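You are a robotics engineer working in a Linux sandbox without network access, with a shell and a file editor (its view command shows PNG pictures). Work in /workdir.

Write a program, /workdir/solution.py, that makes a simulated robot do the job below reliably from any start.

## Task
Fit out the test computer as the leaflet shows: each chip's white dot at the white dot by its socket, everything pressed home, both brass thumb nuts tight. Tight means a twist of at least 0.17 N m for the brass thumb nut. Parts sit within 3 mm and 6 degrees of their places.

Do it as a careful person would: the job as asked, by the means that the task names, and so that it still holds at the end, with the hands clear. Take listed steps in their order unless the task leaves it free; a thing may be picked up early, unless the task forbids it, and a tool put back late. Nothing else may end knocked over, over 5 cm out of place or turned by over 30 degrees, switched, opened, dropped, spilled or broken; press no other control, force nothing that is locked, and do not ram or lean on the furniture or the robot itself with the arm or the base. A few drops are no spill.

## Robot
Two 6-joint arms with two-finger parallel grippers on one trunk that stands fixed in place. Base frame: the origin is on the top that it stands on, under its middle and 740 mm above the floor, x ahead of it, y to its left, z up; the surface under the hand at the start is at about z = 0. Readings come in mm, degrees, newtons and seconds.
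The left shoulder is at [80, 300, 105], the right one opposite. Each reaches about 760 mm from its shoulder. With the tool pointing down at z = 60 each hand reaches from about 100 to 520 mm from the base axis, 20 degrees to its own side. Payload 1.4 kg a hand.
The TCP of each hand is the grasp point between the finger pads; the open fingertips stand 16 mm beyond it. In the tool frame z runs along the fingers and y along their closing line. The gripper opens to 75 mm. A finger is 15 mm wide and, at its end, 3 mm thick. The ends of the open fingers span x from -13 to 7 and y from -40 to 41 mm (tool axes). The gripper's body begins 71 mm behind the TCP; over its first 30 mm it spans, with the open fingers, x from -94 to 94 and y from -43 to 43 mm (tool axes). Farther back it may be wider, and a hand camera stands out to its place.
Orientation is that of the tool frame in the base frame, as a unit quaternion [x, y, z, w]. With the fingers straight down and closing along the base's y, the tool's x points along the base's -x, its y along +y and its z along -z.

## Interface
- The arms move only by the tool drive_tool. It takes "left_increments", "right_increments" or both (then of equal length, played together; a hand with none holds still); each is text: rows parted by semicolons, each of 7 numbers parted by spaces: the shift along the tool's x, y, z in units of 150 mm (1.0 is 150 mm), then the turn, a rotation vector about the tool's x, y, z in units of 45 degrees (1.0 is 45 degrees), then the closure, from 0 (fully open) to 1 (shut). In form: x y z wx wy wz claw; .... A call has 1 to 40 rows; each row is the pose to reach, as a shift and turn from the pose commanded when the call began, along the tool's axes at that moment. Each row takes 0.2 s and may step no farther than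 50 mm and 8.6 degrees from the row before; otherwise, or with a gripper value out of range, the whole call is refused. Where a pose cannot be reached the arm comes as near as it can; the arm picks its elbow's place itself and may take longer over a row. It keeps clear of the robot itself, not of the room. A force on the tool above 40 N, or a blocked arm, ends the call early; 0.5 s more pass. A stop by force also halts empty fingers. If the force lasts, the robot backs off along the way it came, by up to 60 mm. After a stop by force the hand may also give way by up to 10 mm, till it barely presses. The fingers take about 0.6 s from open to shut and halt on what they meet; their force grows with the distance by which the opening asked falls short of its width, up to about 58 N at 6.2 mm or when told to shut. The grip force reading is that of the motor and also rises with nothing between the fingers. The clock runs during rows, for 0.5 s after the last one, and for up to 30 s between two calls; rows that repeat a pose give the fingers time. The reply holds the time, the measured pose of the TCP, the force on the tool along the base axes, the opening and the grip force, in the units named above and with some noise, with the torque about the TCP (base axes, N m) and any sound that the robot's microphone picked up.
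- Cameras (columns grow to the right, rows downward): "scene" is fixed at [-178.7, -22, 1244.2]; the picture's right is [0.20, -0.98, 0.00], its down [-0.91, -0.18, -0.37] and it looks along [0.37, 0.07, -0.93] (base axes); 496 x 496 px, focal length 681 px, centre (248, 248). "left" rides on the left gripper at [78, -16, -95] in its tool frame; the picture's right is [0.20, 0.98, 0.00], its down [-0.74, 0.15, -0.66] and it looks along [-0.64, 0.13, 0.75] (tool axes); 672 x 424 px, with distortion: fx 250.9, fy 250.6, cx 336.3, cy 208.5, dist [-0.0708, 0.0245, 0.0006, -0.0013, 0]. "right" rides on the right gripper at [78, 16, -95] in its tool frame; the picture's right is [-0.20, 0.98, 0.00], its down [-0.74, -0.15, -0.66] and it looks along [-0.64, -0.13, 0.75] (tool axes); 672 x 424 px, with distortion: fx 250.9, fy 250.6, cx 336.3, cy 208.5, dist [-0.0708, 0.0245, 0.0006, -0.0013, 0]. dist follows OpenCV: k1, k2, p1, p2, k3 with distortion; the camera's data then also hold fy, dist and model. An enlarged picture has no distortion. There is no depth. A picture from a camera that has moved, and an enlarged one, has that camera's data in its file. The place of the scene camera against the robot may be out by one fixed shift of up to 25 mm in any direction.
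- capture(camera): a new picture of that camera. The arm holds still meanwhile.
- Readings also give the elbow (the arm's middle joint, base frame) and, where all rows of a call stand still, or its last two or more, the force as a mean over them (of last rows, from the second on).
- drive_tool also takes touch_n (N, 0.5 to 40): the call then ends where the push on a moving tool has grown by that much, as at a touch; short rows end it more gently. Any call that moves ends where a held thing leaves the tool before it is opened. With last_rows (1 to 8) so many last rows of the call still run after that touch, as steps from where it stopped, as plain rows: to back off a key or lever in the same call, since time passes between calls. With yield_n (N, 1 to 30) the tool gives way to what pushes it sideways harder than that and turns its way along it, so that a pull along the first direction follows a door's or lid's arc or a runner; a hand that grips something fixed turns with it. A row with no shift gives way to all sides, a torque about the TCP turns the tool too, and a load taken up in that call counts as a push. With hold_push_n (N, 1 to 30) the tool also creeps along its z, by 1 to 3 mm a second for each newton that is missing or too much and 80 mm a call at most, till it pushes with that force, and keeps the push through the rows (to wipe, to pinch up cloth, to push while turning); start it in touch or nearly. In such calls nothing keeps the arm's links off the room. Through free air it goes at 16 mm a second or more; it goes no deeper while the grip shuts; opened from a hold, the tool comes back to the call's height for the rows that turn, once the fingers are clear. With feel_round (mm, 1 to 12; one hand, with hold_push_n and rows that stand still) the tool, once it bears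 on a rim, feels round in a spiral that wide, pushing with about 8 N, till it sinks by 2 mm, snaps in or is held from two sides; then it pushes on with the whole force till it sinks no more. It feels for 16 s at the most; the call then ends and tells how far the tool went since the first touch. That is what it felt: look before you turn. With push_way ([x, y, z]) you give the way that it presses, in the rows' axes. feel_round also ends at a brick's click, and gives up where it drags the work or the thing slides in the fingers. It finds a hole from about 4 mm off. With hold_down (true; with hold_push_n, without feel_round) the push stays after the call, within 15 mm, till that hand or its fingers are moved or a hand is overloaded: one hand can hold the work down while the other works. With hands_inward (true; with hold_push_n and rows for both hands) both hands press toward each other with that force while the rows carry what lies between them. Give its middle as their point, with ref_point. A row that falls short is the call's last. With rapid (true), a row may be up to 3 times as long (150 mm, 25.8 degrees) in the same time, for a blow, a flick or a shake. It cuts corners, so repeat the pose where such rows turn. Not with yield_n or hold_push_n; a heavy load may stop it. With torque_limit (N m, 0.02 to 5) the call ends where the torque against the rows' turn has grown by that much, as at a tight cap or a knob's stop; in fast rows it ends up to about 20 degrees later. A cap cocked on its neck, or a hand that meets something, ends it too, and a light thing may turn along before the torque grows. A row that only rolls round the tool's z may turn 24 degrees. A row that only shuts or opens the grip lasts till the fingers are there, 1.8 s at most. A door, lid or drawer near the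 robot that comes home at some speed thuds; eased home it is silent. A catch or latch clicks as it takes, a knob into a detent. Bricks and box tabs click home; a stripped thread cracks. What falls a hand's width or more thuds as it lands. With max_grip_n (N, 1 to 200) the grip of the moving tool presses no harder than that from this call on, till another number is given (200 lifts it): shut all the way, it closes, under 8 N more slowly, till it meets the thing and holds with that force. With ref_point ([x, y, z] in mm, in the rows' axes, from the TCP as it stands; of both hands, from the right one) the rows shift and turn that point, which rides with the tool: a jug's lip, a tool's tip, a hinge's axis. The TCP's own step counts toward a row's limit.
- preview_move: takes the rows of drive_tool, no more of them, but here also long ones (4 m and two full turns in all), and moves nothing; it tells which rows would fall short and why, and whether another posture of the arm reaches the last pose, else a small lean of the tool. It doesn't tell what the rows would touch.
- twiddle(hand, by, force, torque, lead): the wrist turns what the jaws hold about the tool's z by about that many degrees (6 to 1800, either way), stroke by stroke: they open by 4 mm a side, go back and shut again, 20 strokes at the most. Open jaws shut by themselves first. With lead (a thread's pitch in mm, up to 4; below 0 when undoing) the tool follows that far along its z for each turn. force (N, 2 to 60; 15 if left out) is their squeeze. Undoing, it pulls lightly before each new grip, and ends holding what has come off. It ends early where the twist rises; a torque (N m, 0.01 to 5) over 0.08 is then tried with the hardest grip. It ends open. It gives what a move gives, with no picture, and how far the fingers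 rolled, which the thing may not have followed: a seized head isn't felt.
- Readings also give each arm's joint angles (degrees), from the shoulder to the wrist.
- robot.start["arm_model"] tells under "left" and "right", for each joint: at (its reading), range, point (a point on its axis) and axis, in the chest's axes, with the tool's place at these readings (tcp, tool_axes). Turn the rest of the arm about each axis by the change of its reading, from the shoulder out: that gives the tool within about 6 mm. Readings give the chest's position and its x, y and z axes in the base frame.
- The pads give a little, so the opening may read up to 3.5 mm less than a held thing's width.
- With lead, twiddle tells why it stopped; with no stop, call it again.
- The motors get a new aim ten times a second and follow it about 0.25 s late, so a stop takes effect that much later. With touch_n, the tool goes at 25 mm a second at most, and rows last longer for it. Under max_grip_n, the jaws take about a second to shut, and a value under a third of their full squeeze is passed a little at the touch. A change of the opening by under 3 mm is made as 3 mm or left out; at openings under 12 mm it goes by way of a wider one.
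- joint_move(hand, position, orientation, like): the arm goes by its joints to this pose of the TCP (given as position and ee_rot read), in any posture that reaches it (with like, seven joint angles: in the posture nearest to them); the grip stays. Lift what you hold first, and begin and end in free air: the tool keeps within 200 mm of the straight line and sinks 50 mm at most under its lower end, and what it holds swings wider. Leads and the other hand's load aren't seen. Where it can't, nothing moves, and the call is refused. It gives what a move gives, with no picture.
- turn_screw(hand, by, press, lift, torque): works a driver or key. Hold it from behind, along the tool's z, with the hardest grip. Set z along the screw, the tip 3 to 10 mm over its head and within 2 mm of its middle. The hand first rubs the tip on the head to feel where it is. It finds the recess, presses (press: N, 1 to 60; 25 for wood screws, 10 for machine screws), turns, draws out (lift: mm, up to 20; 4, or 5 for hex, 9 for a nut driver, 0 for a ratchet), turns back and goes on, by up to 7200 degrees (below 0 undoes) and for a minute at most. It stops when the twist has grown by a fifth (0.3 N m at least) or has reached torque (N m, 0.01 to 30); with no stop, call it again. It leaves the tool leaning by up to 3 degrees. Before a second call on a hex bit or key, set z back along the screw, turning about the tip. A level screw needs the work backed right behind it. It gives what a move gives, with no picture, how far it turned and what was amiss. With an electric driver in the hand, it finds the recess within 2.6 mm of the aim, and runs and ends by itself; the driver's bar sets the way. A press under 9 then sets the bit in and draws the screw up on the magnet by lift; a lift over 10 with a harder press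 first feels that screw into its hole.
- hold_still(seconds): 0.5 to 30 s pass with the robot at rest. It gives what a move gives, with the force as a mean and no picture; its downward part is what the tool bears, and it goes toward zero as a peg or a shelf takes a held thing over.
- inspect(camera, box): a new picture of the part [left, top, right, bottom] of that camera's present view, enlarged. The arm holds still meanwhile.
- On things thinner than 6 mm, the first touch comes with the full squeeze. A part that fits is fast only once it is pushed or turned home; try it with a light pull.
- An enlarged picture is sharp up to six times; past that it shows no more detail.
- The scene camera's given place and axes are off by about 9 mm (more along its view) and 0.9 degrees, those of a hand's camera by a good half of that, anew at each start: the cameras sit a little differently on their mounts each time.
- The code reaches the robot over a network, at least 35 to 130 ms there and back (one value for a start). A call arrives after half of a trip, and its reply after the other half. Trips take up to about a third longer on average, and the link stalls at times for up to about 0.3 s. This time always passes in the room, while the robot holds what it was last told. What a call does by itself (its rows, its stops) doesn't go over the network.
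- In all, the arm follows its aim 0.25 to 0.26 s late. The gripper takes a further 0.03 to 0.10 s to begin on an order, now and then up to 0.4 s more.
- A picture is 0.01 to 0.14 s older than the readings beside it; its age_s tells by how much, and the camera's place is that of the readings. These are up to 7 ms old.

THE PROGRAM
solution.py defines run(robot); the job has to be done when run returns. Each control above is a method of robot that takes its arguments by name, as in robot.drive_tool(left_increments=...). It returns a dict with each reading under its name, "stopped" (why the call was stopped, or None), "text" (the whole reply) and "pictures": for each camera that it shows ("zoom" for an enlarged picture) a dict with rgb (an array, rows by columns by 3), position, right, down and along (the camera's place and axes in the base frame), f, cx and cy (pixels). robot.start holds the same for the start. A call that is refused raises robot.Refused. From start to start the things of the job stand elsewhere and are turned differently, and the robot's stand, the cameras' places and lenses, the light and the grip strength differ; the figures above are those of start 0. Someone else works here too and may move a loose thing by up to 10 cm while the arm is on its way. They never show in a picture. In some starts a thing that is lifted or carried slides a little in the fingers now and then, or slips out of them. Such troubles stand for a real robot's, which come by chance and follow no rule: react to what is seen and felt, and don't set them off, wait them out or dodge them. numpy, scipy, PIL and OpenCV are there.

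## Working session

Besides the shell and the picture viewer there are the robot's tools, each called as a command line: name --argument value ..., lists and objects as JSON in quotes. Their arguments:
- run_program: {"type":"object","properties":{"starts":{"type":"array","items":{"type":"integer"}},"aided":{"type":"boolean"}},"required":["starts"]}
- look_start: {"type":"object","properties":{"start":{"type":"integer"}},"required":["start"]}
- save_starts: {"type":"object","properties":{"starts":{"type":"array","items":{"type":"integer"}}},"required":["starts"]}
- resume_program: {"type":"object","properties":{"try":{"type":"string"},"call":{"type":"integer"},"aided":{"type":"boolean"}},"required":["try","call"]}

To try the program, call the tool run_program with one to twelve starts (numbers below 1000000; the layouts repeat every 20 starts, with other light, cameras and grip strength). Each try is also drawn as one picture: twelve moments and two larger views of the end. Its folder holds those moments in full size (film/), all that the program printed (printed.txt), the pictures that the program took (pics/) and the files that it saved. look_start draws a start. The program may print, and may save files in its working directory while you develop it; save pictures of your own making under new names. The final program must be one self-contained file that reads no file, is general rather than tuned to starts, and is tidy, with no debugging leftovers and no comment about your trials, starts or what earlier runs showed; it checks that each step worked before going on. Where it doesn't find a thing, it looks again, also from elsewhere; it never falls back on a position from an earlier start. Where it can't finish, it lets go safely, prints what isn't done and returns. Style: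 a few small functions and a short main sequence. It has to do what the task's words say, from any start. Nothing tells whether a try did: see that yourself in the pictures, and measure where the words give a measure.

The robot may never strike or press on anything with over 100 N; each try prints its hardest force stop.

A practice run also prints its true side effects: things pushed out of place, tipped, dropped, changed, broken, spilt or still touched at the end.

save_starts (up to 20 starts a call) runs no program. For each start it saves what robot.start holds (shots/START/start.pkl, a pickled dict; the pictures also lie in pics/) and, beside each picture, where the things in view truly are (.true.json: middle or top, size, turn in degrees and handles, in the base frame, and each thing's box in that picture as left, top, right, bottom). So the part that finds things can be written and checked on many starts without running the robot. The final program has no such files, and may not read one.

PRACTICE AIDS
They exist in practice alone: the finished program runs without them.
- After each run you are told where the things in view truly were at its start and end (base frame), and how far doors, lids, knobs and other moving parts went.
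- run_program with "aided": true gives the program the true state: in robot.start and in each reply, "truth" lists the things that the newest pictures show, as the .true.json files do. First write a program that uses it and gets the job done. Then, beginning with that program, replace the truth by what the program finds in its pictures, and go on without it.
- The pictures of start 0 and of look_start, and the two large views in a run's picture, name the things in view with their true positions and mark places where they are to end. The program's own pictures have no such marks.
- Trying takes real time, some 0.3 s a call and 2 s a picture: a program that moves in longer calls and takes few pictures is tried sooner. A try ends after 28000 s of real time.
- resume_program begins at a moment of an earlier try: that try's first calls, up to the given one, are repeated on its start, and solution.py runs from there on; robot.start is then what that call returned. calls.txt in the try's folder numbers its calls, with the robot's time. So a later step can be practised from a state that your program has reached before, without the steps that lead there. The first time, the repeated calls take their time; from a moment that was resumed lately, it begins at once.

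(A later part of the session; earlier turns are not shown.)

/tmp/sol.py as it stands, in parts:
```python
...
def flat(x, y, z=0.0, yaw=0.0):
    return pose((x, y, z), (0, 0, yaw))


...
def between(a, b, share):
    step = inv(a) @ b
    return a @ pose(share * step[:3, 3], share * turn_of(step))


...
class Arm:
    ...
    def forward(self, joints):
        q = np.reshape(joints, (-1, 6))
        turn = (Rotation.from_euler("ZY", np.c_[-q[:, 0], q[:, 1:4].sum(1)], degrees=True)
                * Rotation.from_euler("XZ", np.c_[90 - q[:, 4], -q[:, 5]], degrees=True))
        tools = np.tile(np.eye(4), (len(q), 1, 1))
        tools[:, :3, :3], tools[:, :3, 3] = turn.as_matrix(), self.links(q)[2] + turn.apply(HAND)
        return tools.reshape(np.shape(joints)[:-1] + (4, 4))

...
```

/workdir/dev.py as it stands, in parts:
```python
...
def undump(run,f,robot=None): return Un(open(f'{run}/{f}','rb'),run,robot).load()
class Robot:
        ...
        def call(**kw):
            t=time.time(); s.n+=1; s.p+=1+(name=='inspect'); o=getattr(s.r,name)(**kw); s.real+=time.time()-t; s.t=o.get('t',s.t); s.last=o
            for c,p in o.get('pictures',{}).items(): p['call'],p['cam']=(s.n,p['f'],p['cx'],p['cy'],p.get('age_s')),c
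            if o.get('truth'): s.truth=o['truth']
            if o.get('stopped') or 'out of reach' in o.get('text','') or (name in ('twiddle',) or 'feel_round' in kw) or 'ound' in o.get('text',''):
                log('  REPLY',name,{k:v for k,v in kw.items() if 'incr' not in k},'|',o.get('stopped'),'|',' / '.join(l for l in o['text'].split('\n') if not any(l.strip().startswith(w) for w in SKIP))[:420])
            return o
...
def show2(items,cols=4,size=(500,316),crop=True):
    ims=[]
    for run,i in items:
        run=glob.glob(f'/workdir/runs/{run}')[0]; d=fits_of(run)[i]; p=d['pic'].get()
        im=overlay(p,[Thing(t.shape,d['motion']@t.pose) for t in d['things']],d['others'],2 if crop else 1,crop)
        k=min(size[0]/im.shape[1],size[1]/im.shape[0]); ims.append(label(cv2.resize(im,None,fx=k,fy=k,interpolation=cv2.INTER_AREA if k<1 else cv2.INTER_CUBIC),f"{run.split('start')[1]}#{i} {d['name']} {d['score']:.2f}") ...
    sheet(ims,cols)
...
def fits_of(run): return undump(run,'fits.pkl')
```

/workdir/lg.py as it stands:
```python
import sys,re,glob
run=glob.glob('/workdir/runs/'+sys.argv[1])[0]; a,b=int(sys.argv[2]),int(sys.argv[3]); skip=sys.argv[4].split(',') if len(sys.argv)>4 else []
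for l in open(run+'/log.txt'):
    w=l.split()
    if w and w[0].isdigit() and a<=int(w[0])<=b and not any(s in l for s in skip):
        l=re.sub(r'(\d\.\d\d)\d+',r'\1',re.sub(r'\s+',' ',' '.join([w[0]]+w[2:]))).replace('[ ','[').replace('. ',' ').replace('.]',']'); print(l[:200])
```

View /workdir/v/a.png

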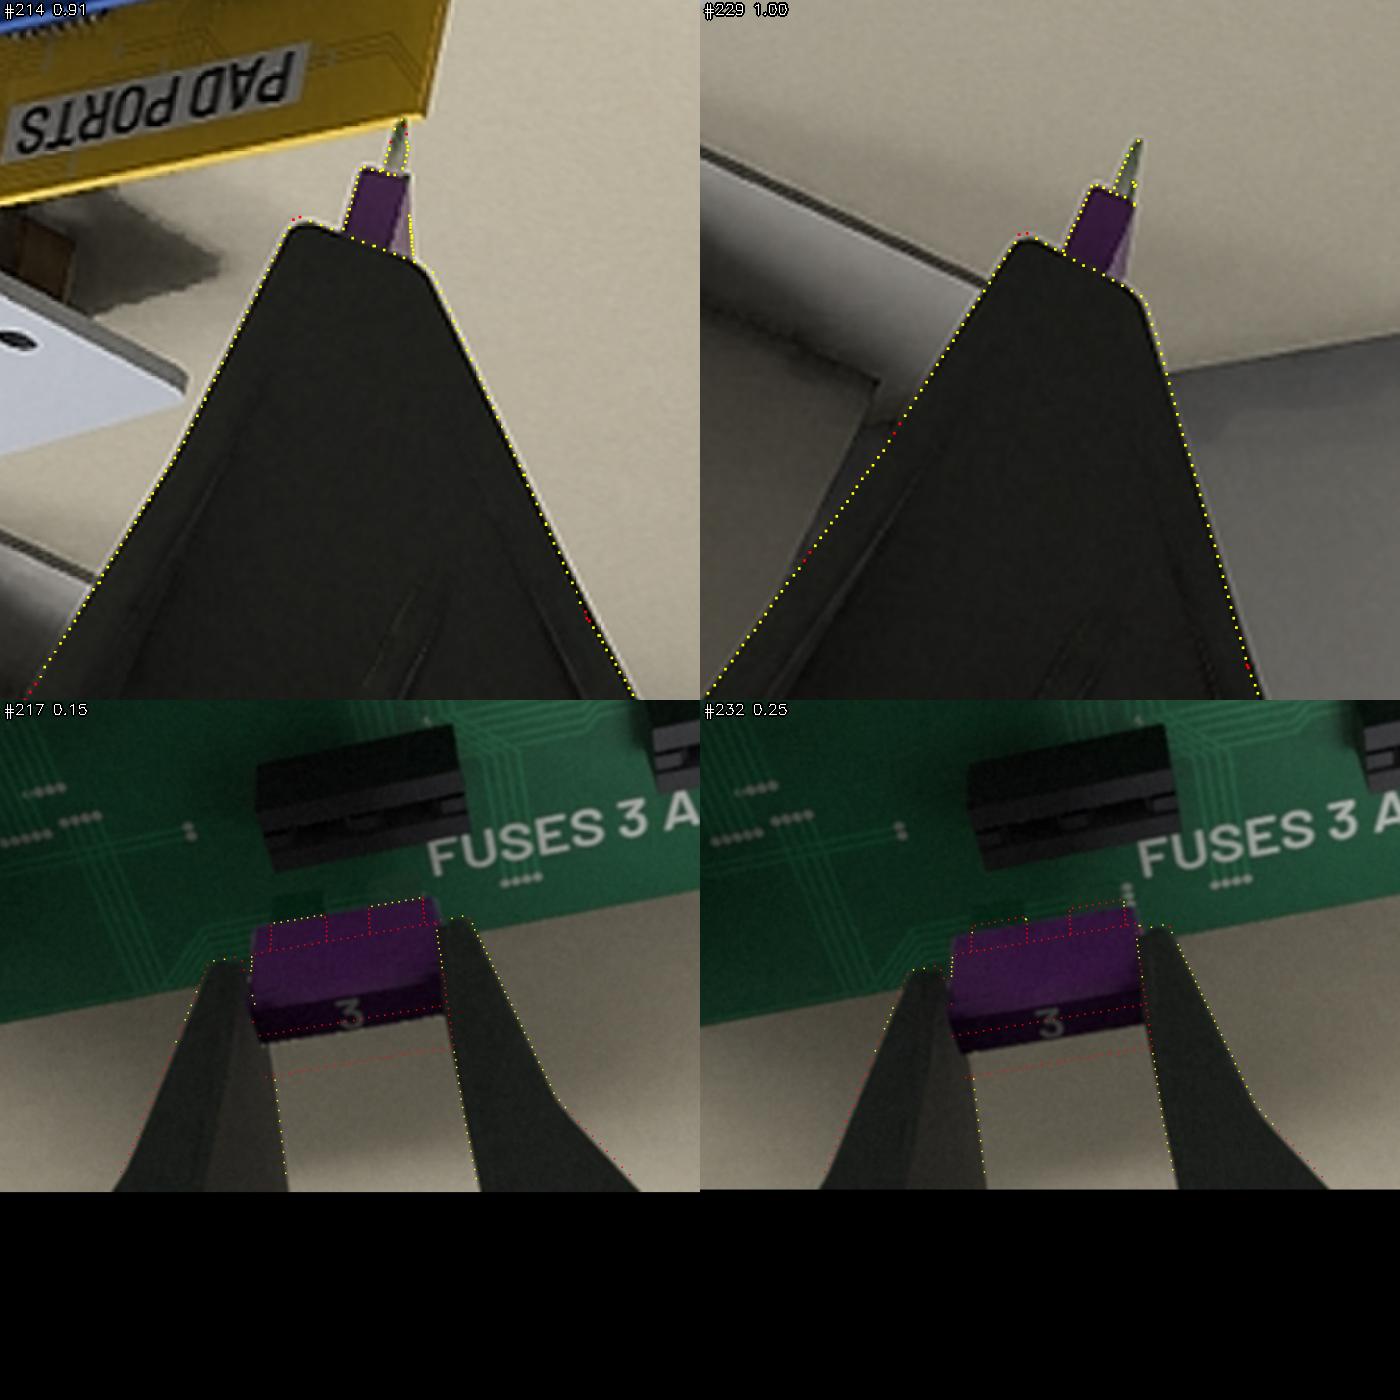

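```bash
cd /workdir; python - <<'EOF'
from dev import *
for s in (7,0,16,15):
  run=f'/workdir/runs/066_start{s}'; F=fits_of(run); L=[]
  for i,d in enumerate(F):
    if d['by']=='see_held' and d['tries']==4:
        fing=d['others'][:2]; tool=between(fing[0].pose,fing[1].pose,.5)
        g=gap(np.eye(4),inv(d['frame']@flat(0,0,-12))@tool); L.append(g)
        if s==7 and 210<i<270: print(i,d['pic'].call[0],g,d['pic'].call[-1])
  L=np.array(L); print(s,L.mean(0),L.std(0),abs(L).max(0))
EOF
```

```text
217 361 [ 1.39  0.65  0.51 -0.13  0.04 -0.1 ] 0.034
220 366 [ 1.49  0.5   0.09 -0.03  0.1  -0.02] 0.034
223 370 [ 1.42  0.49 -0.03 -0.05  0.17 -0.02] 0.025
226 374 [ 1.61  0.44  0.23 -0.12  0.11 -0.01] 0.031
232 381 [ 1.36  0.2   0.31 -0.12  0.15  0.01] 0.039
235 383 [ 1.46  0.26  0.41 -0.13  0.17  0.02] 0.023
238 385 [ 1.39  0.28  0.34 -0.04  0.2   0.01] 0.017
241 389 [ 1.08  0.15  0.42 -0.06  0.15  0.04] 0.02
247 396 [ 1.37  0.16  0.21 -0.05  0.18 -0.03] 0.035
250 400 [ 1.4   0.27  0.08 -0.    0.24  0.07] 0.025
253 403 [ 1.32  0.15  0.14 -0.12  0.19  0.06] 0.039
256 407 [1.3  0.33 0.26 0.06 0.17 0.05] 0.023
262 414 [ 1.39  0.29  0.14 -0.13  0.15  0.01] 0.022
265 419 [ 1.29  0.3   0.32 -0.07  0.2   0.03] 0.032
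268 422 [ 1.23  0.31  0.31 -0.13  0.12  0.03] 0.022
7 [ 0.58  0.03  0.12  0.01  0.09 -0.01] [0.75 0.44 0.19 0.08 0.06 0.05] [1.61 1.28 0.54 0.15 0.24 0.13]
0 [ 0.14 -0.29 -0.06 -0.05 -0.01  0.02] [0.51 0.56 0.23 0.07 0.05 0.05] [1.23 1.16 0.67 0.2  0.12 0.13]
16 [ 0.31 -0.07 -0.26  0.07 -0.03 -0.04] [0.54 0.63 0.27 0.1  0.07 0.06] [1.44 1.15 1.17 0.34 0.18 0.26]
15 [ 0.22 -0.83 -0.07 -0.18  0.03 -0.  ] [0.4  0.37 0.21 0.09 0.06 0.04] [0.94 1.65 0.54 0.34 0.25 0.11]
```

```bash
cd /workdir; head -c 1500 runs/066_start7/calls.txt; python - <<'EOF'
from dev import *
run='/workdir/runs/066_start7'; F=fits_of(run); D=undump(run,'drives.pkl'); cell=undump(run,'cell.pkl'); seen=set(); rows=[]
for i,d in enumerate(F):
    c=d['pic'].call
    if not c or c[0] in seen or d['by'] in('show_held','find_board'): continue
    seen.add(c[0]); dr=[x for x in D if x['n']<c[0]][-1]; arm=cell.arms[dr['side']=='right']
    g=gap(np.eye(4),inv(arm.forward(dr['joints']))@d['pic'].a[4]@inv(arm.nominal_mount))
    rows.append((c[0],dr['side'][0],dr['joints'],g,c[0]-dr['n']))
for r in rows[::6]: print(r[0],r[1],r[2].round(0),r[3],r[4])
EOF
```

```text
1 2.5 s drive_tool
2 5.7 s drive_tool
3 7.6 s drive_tool
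4 7.6 s inspect
5 8.2 s inspect
6 16.8 s drive_tool
7 18.8 s drive_tool
8 18.8 s inspect
9 19.4 s inspect
10 26.9 s drive_tool
11 28.8 s drive_tool
12 28.9 s inspect
13 29.4 s inspect
14 35.0 s drive_tool
15 36.9 s drive_tool
16 37.0 s inspect
17 37.5 s inspect
18 41.5 s drive_tool
19 41.6 s inspect
20 46.4 s drive_tool
21 46.4 s inspect
22 50.7 s drive_tool
23 50.8 s inspect
24 53.5 s drive_tool
25 53.5 s inspect
26 57.9 s drive_tool
27 58.0 s inspect
28 63.5 s drive_tool
29 67.0 s drive_tool
30 68.7 s drive_tool
31 68.8 s inspect
32 70.0 s inspect
33 77.3 s drive_tool
34 79.3 s drive_tool
35 79.3 s inspect
36 80.2 s inspect
37 91.4 s drive_tool
38 93.3 s drive_tool
39 93.4 s inspect
40 94.1 s inspect
41 103.8 s drive_tool
42 105.9 s drive_tool
43 106.0 s inspect
44 106.8 s inspect
45 110.2 s drive_tool
46 110.4 s inspect
47 115.7 s drive_tool
48 115.7 s inspect
49 121.3 s drive_tool
50 121.3 s inspect
51 125.0 s drive_tool
52 125.1 s inspect
53 129.2 s drive_tool
54 129.2 s inspect
55 134.8 s drive_tool
56 141.1 s drive_tool
57 141.2 s inspect
58 141.6 s inspect
59 142.6 s inspect
60 143.7 s inspect
61 145.5 s inspect
62 148.1 s inspect
63 151.0 s drive_tool
64 151.1 s inspect
65 151.8 s inspect
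66 152.3 s inspect
67 156.7 s inspect
68 158.1 s inspect
69 158.3 s inspect
70 160.9 s drive_tool
71 161.0 s inspect
72 161.3 s inspect
73 162.7 s inspect
74 163.5 s inspect
75 165.7 s inspect
76 173.5 s drive_tool
77 173.5 s 4 l [ 26. -14. 105.  70.  67.  86.] [0.73 0.97 0.36 0.08 0.07 0.02] 1
16 l [  5. -40. 125.  78.  64. -93.] [-0.9   0.37  0.07 -0.03  0.04 -0.07] 1
27 l [ 47.   2. 116.  44.  64. -92.] [-0.61  1.08  0.3   0.05  0.14  0.05] 1
40 r [ -83.   15.   80.   71.   66. -108.] [ 0.38  0.19 -0.22 -0.08  0.07 -0.01] 2
52 r [-47.  16.  96.  47. 105.  27.] [ 0.97 -0.37  0.31  0.08  0.03 -0.06] 1
61 l [ 79.  -1.  90.  83. 108. -99.] [-1.31  1.74  0.16  0.01  0.23  0.08] 5
68 l [  59.   -0.   90.   83.  108. -100.] [-0.87  1.42 -0.34 -0.12  0.24 -0.09] 5
75 l [ 39.  -0.  90.  84. 108. -99.] [-0.8   1.01 -1.02 -0.3   0.17 -0.09] 5
83 l [-21. -15. 120.  61.  68.  51.] [0.43 1.2  0.15 0.19 0.12 0.03] 2
91 l [79. 14. 91. 83. 88.  1.] [-0.86  0.58 -0.07 -0.06 -0.04 -0.05] 2
104 l [ -4. -15. 139.  58.  58. -91.] [-0.59  0.51  0.17 -0.01  0.13 -0.05] 1
130 l [-12.   1. 111.  68.  88.  82.] [ 0.66  1.18  0.26  0.19  0.17 -0.02] 1
150 l [ 53.  23.  96.  60.  88. -36.] [-0.97  0.61 -0.27 -0.07  0.11 -0.01] 1
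176 l [  3.  -4. 131.  54.  89. -83.] [-0.84  0.37  0.17 -0.06  0.06  0.01] 1
202 l [ 70.  18.  93.  59. 116.  26.] [-0.48 -0.29 -0.42 -0.04  0.09  0.08] 1
218 l [ 60.  36.  75.  61.  83. -28.] [-0.97  0.81  0.11 -0.11  0.02 -0.02] 1
245 l [ 21. -16. 141.  48.  69. 114.] [0.09 1.24 0.33 0.09 0.05 0.1 ] 1
272 l [ 44.  12.  99.  79.  80. -45.] [-1.18  0.86  0.52 -0.13  0.08  0.07] 1
297 l [ 51.   5. 112.  64.  88. -38.] [-0.87  0.73 -0.12 -0.11  0.12  0.02] 1
320 r [-56.  31.  78.  41.  94.  -2.] [ 0.48 -0.43 -0.04  0.14  0.05 -0.06] 1
381 r [-66.  26.  83.  72.  98. 109.] [ 1.36  0.2   0.31 -0.12  0.15  0.01] 1
403 r [-66.  25.  87.  69.  98. 110.] [ 1.32  0.15  0.14 -0.12  0.19  0.06] 1
431 r [-66.  26.  85.  71.  98. 110.] [ 1.39  0.15 -0.02 -0.07  0.25  0.11] 1
458 l [77. 25. 84. 71. 88. 19.] [-0.77  0.12  0.09 -0.05  0.03  0.03] 1
514 l [46. 29. 86. 74. 79. 47.] [-0.23  0.17  0.08  0.1   0.12  0.03] 1
536 l [-2. 34. 85. 60. 87. 93.] [ 0.51  1.41  0.11  0.02  0.18 -0.05] 1
566 r [-26.  -8. 117.  63. 100.  51.] [ 0.6  -0.1   0.15  0.01  0.05 -0.06] 1
585 r [-38.  36.  73.  65. 101.  48.] [ 0.78 -0.33  0.08  0.05  0.12  0.06] 1
605 r [-34.  -1. 127.  55.  93.  44.] [ 0.69 -0.33  0.19  0.02  0.1   0.05] 1
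629 r [-53.  12. 100.  48.  70.  -8.] [ 0.81 -0.17  0.37 -0.01  0.02  0.08] 1
654 r [-45.  36.  74.  71.  93.  40.] [ 0.43 -0.38  0.12  0.05 -0.03  0.07] 1
675 r [-44. -11. 132.  59.  93.  34.] [ 0.88 -0.4   0.09  0.06  0.01 -0.  ] 1
700 r [-47.  32.  82.  67.  95.  39.] [ 0.6  -0.31  0.04  0.06  0.05 -0.08] 1
716 r [ -3.  -5. 119.  59. 129.  72.] [ 0.92 -0.49  0.14  0.08  0.09  0.01] 1
750 r [-43.  33.  72.  46. 118.  35.] [ 1.08 -0.39 -0.06  0.13  0.13  0.02] 1
780 r [-43.  33.  74.  44. 120.  36.] [ 0.74 -0.21 -0.13  0.04  0.11 -0.01] 1
806 r [-53.  34.  59.  66.  81. -35.] [ 0.3   0.03  0.29 -0.01 -0.    0.01] 1
829 r [-47.  33.  69.  54. 113.  35.] [ 0.98 -0.39  0.14  0.04  0.07 -0.07] 1
850 r [ -6.   3. 110.  58. 122.  70.] [ 1.   -0.2   0.06  0.12  0.1  -0.02] 1
871 r [-50.  30.  74.  52. 112.  32.] [ 1.07 -0.11  0.1   0.05  0.09 -0.03] 1
892 l [ 33.  54.  50.  75.  78. -78.] [-0.87  0.89  0.13 -0.09  0.07  0.06] 1
916 l [ 19.  18.  76.  80.  59. -33.] [-0.05  0.56  0.21 -0.08  0.06  0.02] 1
944 r [-41.  37.  59.  55. 120.  38.] [ 0.8  -0.03  0.    0.12  0.07 -0.03] 1
979 l [ 29.  31.  64.  81. 100.  75.] [ 0.47  0.64 -0.11  0.16  0.1  -0.08] 1
1019 l [ 29.  31.  65.  81. 100.  75.] [ 0.72  0.64 -0.09  0.1   0.12 -0.02] 1
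1068 l [29. 31. 66. 80. 99. 75.] [ 0.63  0.25  0.01  0.1  -0.01  0.02] 1
1103 r [-50.  31.  66.  66. 119.  51.] [ 1.47 -0.35  0.15  0.1   0.13 -0.06] 1
1130 r [-60.  26.  75.  55.  74. -40.] [ 0.56 -0.17  0.26 -0.03  0.01  0.05] 1
1171 l [32. 12. 93. 76. 88. 90.] [ 0.36  0.89  0.27  0.05  0.01 -0.05] 1
1210 l [32. 13. 93. 75. 88. 90.] [ 0.66  0.75  0.34  0.03  0.14 -0.03] 1
```

```bash
cd /workdir; for s in "1 402 411" "11 355 365" "11 390 399" "14 398 407" "15 375 385" "3 247 255" "9 1002 1012" "16 902 912" "9 352 364" "28 287 297" "6 420 432" "11 532 537"; do set -- $s; echo "== $1"; python lg.py 066_start$1 $2 $3 | grep -v "LOOKOUT\|CHECKPOINT\|STEP\|seated\|seen at\|candidate\|search\|fit_holder" | awk '/MOVE/{on=1} on' | cut -c1-190; done
```

```text
== 1
402 MOVE fuse left False grip 13.84 [282.69 689.33 -0.11 0.26 -0.31 99.95] [-173.92 -42.37] tilt -38.00 [-0.52 0 17.22]
405 fit#270 sight fuse 0.62 n=148 [-4.9 4.7 2.5 0.6 0.3 1.5] 1.3s
407 fit#271 sight fuse 0.00 n=0 [0 0 0 -0 0 0] 0.7s
411 fit#272 sight fuse 0.00 n=0 [0 0 0 -0 0 0] 1.0s
411 TROUBLE Lost('the fuse is not where it was')
== 11
== 11
391 MOVE fuse left False grip 15.59 [433.4 356.47 -0.13 -0.92 -0.18 -164.81] [-326.69 -381.88] tilt -29.99 [3.24 -0 17.66]
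394 fit#252 sight fuse 0.68 n=154 [1.5 2.8 -1.9 -0.1 0.4 -0.5] 0.9s
396 fit#253 sight fuse 0.59 n=186 [0.8 -0.6 -0.2 -0.1 0.7 -0.2] 0.5s
399 fit#254 sight fuse 0.33 n=177 [-3.6 -1.5 -0.1 0 -0 -0.1] 1.5s
399 TROUBLE Lost('the fuse is not where it was')
== 14
404 MOVE fuse left True grip 3.87 [360.97 101.69 0 0 0 -30 ] [-121.43 161.86] tilt -1.40e-14 [1 0 16.3]
407 fit#255 sight fuse 0.14 n=178 [-1 3.6 0.1 -0 0.1 3.2] 1.6s
407 TROUBLE Lost('the fuse is not where it was')
== 15
375 MOVE fuse left False grip 15.04 [469.65 467.12 -0.06 -0.14 0.18 -122.8 ] [-361.79 175.92] tilt -30.00 [8.24 -0.01 17.66]
378 fit#232 sight fuse 0.71 n=165 [2 3.9 -3.6 -0.5 -0.3 -0.9] 1.6s
380 fit#233 sight fuse 0.69 n=190 [0.2 1 0.6 -0.7 0.3 -0.5] 1.1s
385 fit#234 sight fuse 0.34 n=188 [-0.3 -4.5 -0.1 -0 -0.1 0.3] 1.0s
385 TROUBLE Lost('the fuse is not where it was')
== 3
247 MOVE fuse left True grip 6.14 [427.97 585.51 -0.28 -0.48 -0.36 -70.57] [-193.49 -267.82] tilt -1.40e-14 [1 0 16.3]
250 fit#195 sight fuse 0.67 n=157 [-0.8 -0.1 -0.9 -0.1 -0 -0.4] 0.6s
252 fit#196 sight fuse 0.01 n=151 [-0 -0.1 0.1 -0 0 -0 ] 0.5s
255 fit#197 sight fuse 0.01 n=155 [-1.4 -0.5 -0 0 0 -0.1] 0.8s
255 TROUBLE Lost('the fuse is not where it was')
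== 9
1002 MOVE thumb nut right True grip 3.74 [452.01 -64.46 -0.06 0.07 0.04 34.25] [-136.2 134.24] tilt -29.99 [-3.24 0 17.66]
1006 fit#556 sight thumb nut 0.90 n=198 [-2.2 -1.1 -3 0.1 0.4 -0.8] 0.0s
1008 fit#557 sight thumb nut 0.94 n=94 [1 -1.2 -0.9 -0.3 0.2 0.1] 0.0s
1012 fit#558 sight thumb nut 0.00 n=0 [0 0 0 -0 0 0] 0.1s
1012 TROUBLE Lost('the thumb nut is not where it was')
== 16
902 MOVE clamp bar left True grip 3.81 [477.99 42.98 12.11 0.46 -0.69 -92.75] [-108.25 38.64] tilt -29.99 [-3.24 0 18.86]
906 fit#556 sight clamp bar 0.69 n=289 [3 8.6 -6.5 1.1 -0.1 2.1] 0.8s
908 fit#557 sight clamp bar 0.53 n=367 [-1.5 -1.1 1.8 0.5 -0 0.3] 1.9s
911 fit#558 sight clamp bar 0.41 n=458 [-0 -0.3 -2.4 0.9 0 0.5] 2.3s
912 gripped [2.03 -0 1.12 0 -0.49 -0 ] 0.0
912 TROUBLE Lost('the clamp bar is not where it was')
== 9
352 MOVE fuse left False grip 14.36 [364.65 166.33 -0.23 4.54 -5.91 18.81] [-247.5 -210.68] tilt -15.00 [1.47 -3.62 17.57]
355 fit#238 sight fuse 0.62 n=158 [-1.4 -5.5 -4.3 -0.1 -0 -2.8] 0.9s
357 fit#239 sight fuse 0.50 n=155 [0.6 -1.1 0.7 0.2 0.2 1.5] 1.1s
364 fit#240 sight fuse 0.51 n=156 [-0.3 -0.3 -0.4 0.1 0.1 0.7] 1.3s
364 TROUBLE Trouble('the fingers do not get round the fuse')
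== 28
287 MOVE clock chip left True grip 2.74 [323.65 404.18 10.1 -2.02 1.34 104.19] [-72.08 -85.88] tilt 10.0 [-8.03 0 20.03]
290 fit#203 sight clock chip 0.76 n=120 [-0.3 1.1 -2.6 0.2 0.1 0.8] 0.4s
292 fit#204 sight clock chip 0.67 n=193 [0.4 -1.5 -0.8 0.3 0.1 -1.1] 1.8s
297 fit#205 sight clock chip 0.84 n=193 [0.5 -0.6 -1.6 0.9 0.1 0.2] 0.6s
297 TROUBLE Trouble('the fingers do not get round the clock chip')
== 6
420 MOVE fuse right False grip 13.50 [321.14 42.45 14.03 -3.29 -2.83 -177.24] [-161.89 -49.96] tilt -29.99 [8.29 3.24 17.66]
424 fit#263 sight BOARD 0.93 n=504 [0.3 0.8 -1.4 0.2 0 0.4] 0.4s
424 fit#264 see_part fuse 0.90 n=136 [0.4 -0.1 0 -0.2 0.2 -0.3] 0.1s
426 fit#265 sight BOARD 0.84 n=449 [-0.3 -1 -0.6 -0 0 -0.2] 0.5s
426 fit#266 see_part fuse 0.77 n=125 [-0.1 -0.3 0.1 0.4 0.5 0.4] 0.1s
430 fit#267 sight BOARD 0.83 n=442 [-0.6 -0.2 -0 0.1 -0 0 ] 0.7s
430 fit#268 see_part fuse 0.72 n=123 [-0.1 -0.1 0 0.2 0.2 0.2] 0.7s
431 REPLY drive_tool {'max_grip_n': 50} | stopped in row 1 (right hand): the force on the tool passed its limit at 40 N (the readings are from after the stop); the commanded pose is now the 
431 gripped [-9.88 -0 -8.06 -0 -1.25 -0 ] 10.0
432 TROUBLE Lost('the fuse is not where it was')
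== 11
532 MOVE fuse left False DRAG 24.04 [-47.35 407.45 -0.17 -0.06 -0.18 40.4 ] [26.81 22.5 ] tilt 29.50 [8.84 4.78 20.91]
535 TROUBLE Trouble('the arm was stopped on its way')
537 REPLY drive_tool {} | None | left hand out of reach, approached as far as the arm can: row 3 (row 3: joint 4 at its end (1 is at the shoulder); short by 7.0 mm and 0.0 degrees) / left jo
537 MOVE fuse left False DRAG 24.04 [-47.35 407.45 -0.17 -0.06 -0.18 40.4 ] [26.81 22.5 ] tilt 29.50 [8.84 4.78 20.91]
```

```bash
cd /workdir; python - <<'EOF'
from dev import *
show2([('066_start1',270),('066_start1',271),('066_start11',253),('066_start11',254),('066_start14',255),('066_start15',234),('066_start3',195),('066_start3',196),('066_start9',557),('066_start9',558),('066_start16',556),('066_start16',558),('066_start9',238),('066_start9',240),('066_start28',205),('066_start6',268)],4,(460,290),False)
EOF
```

```text
(no output)
```

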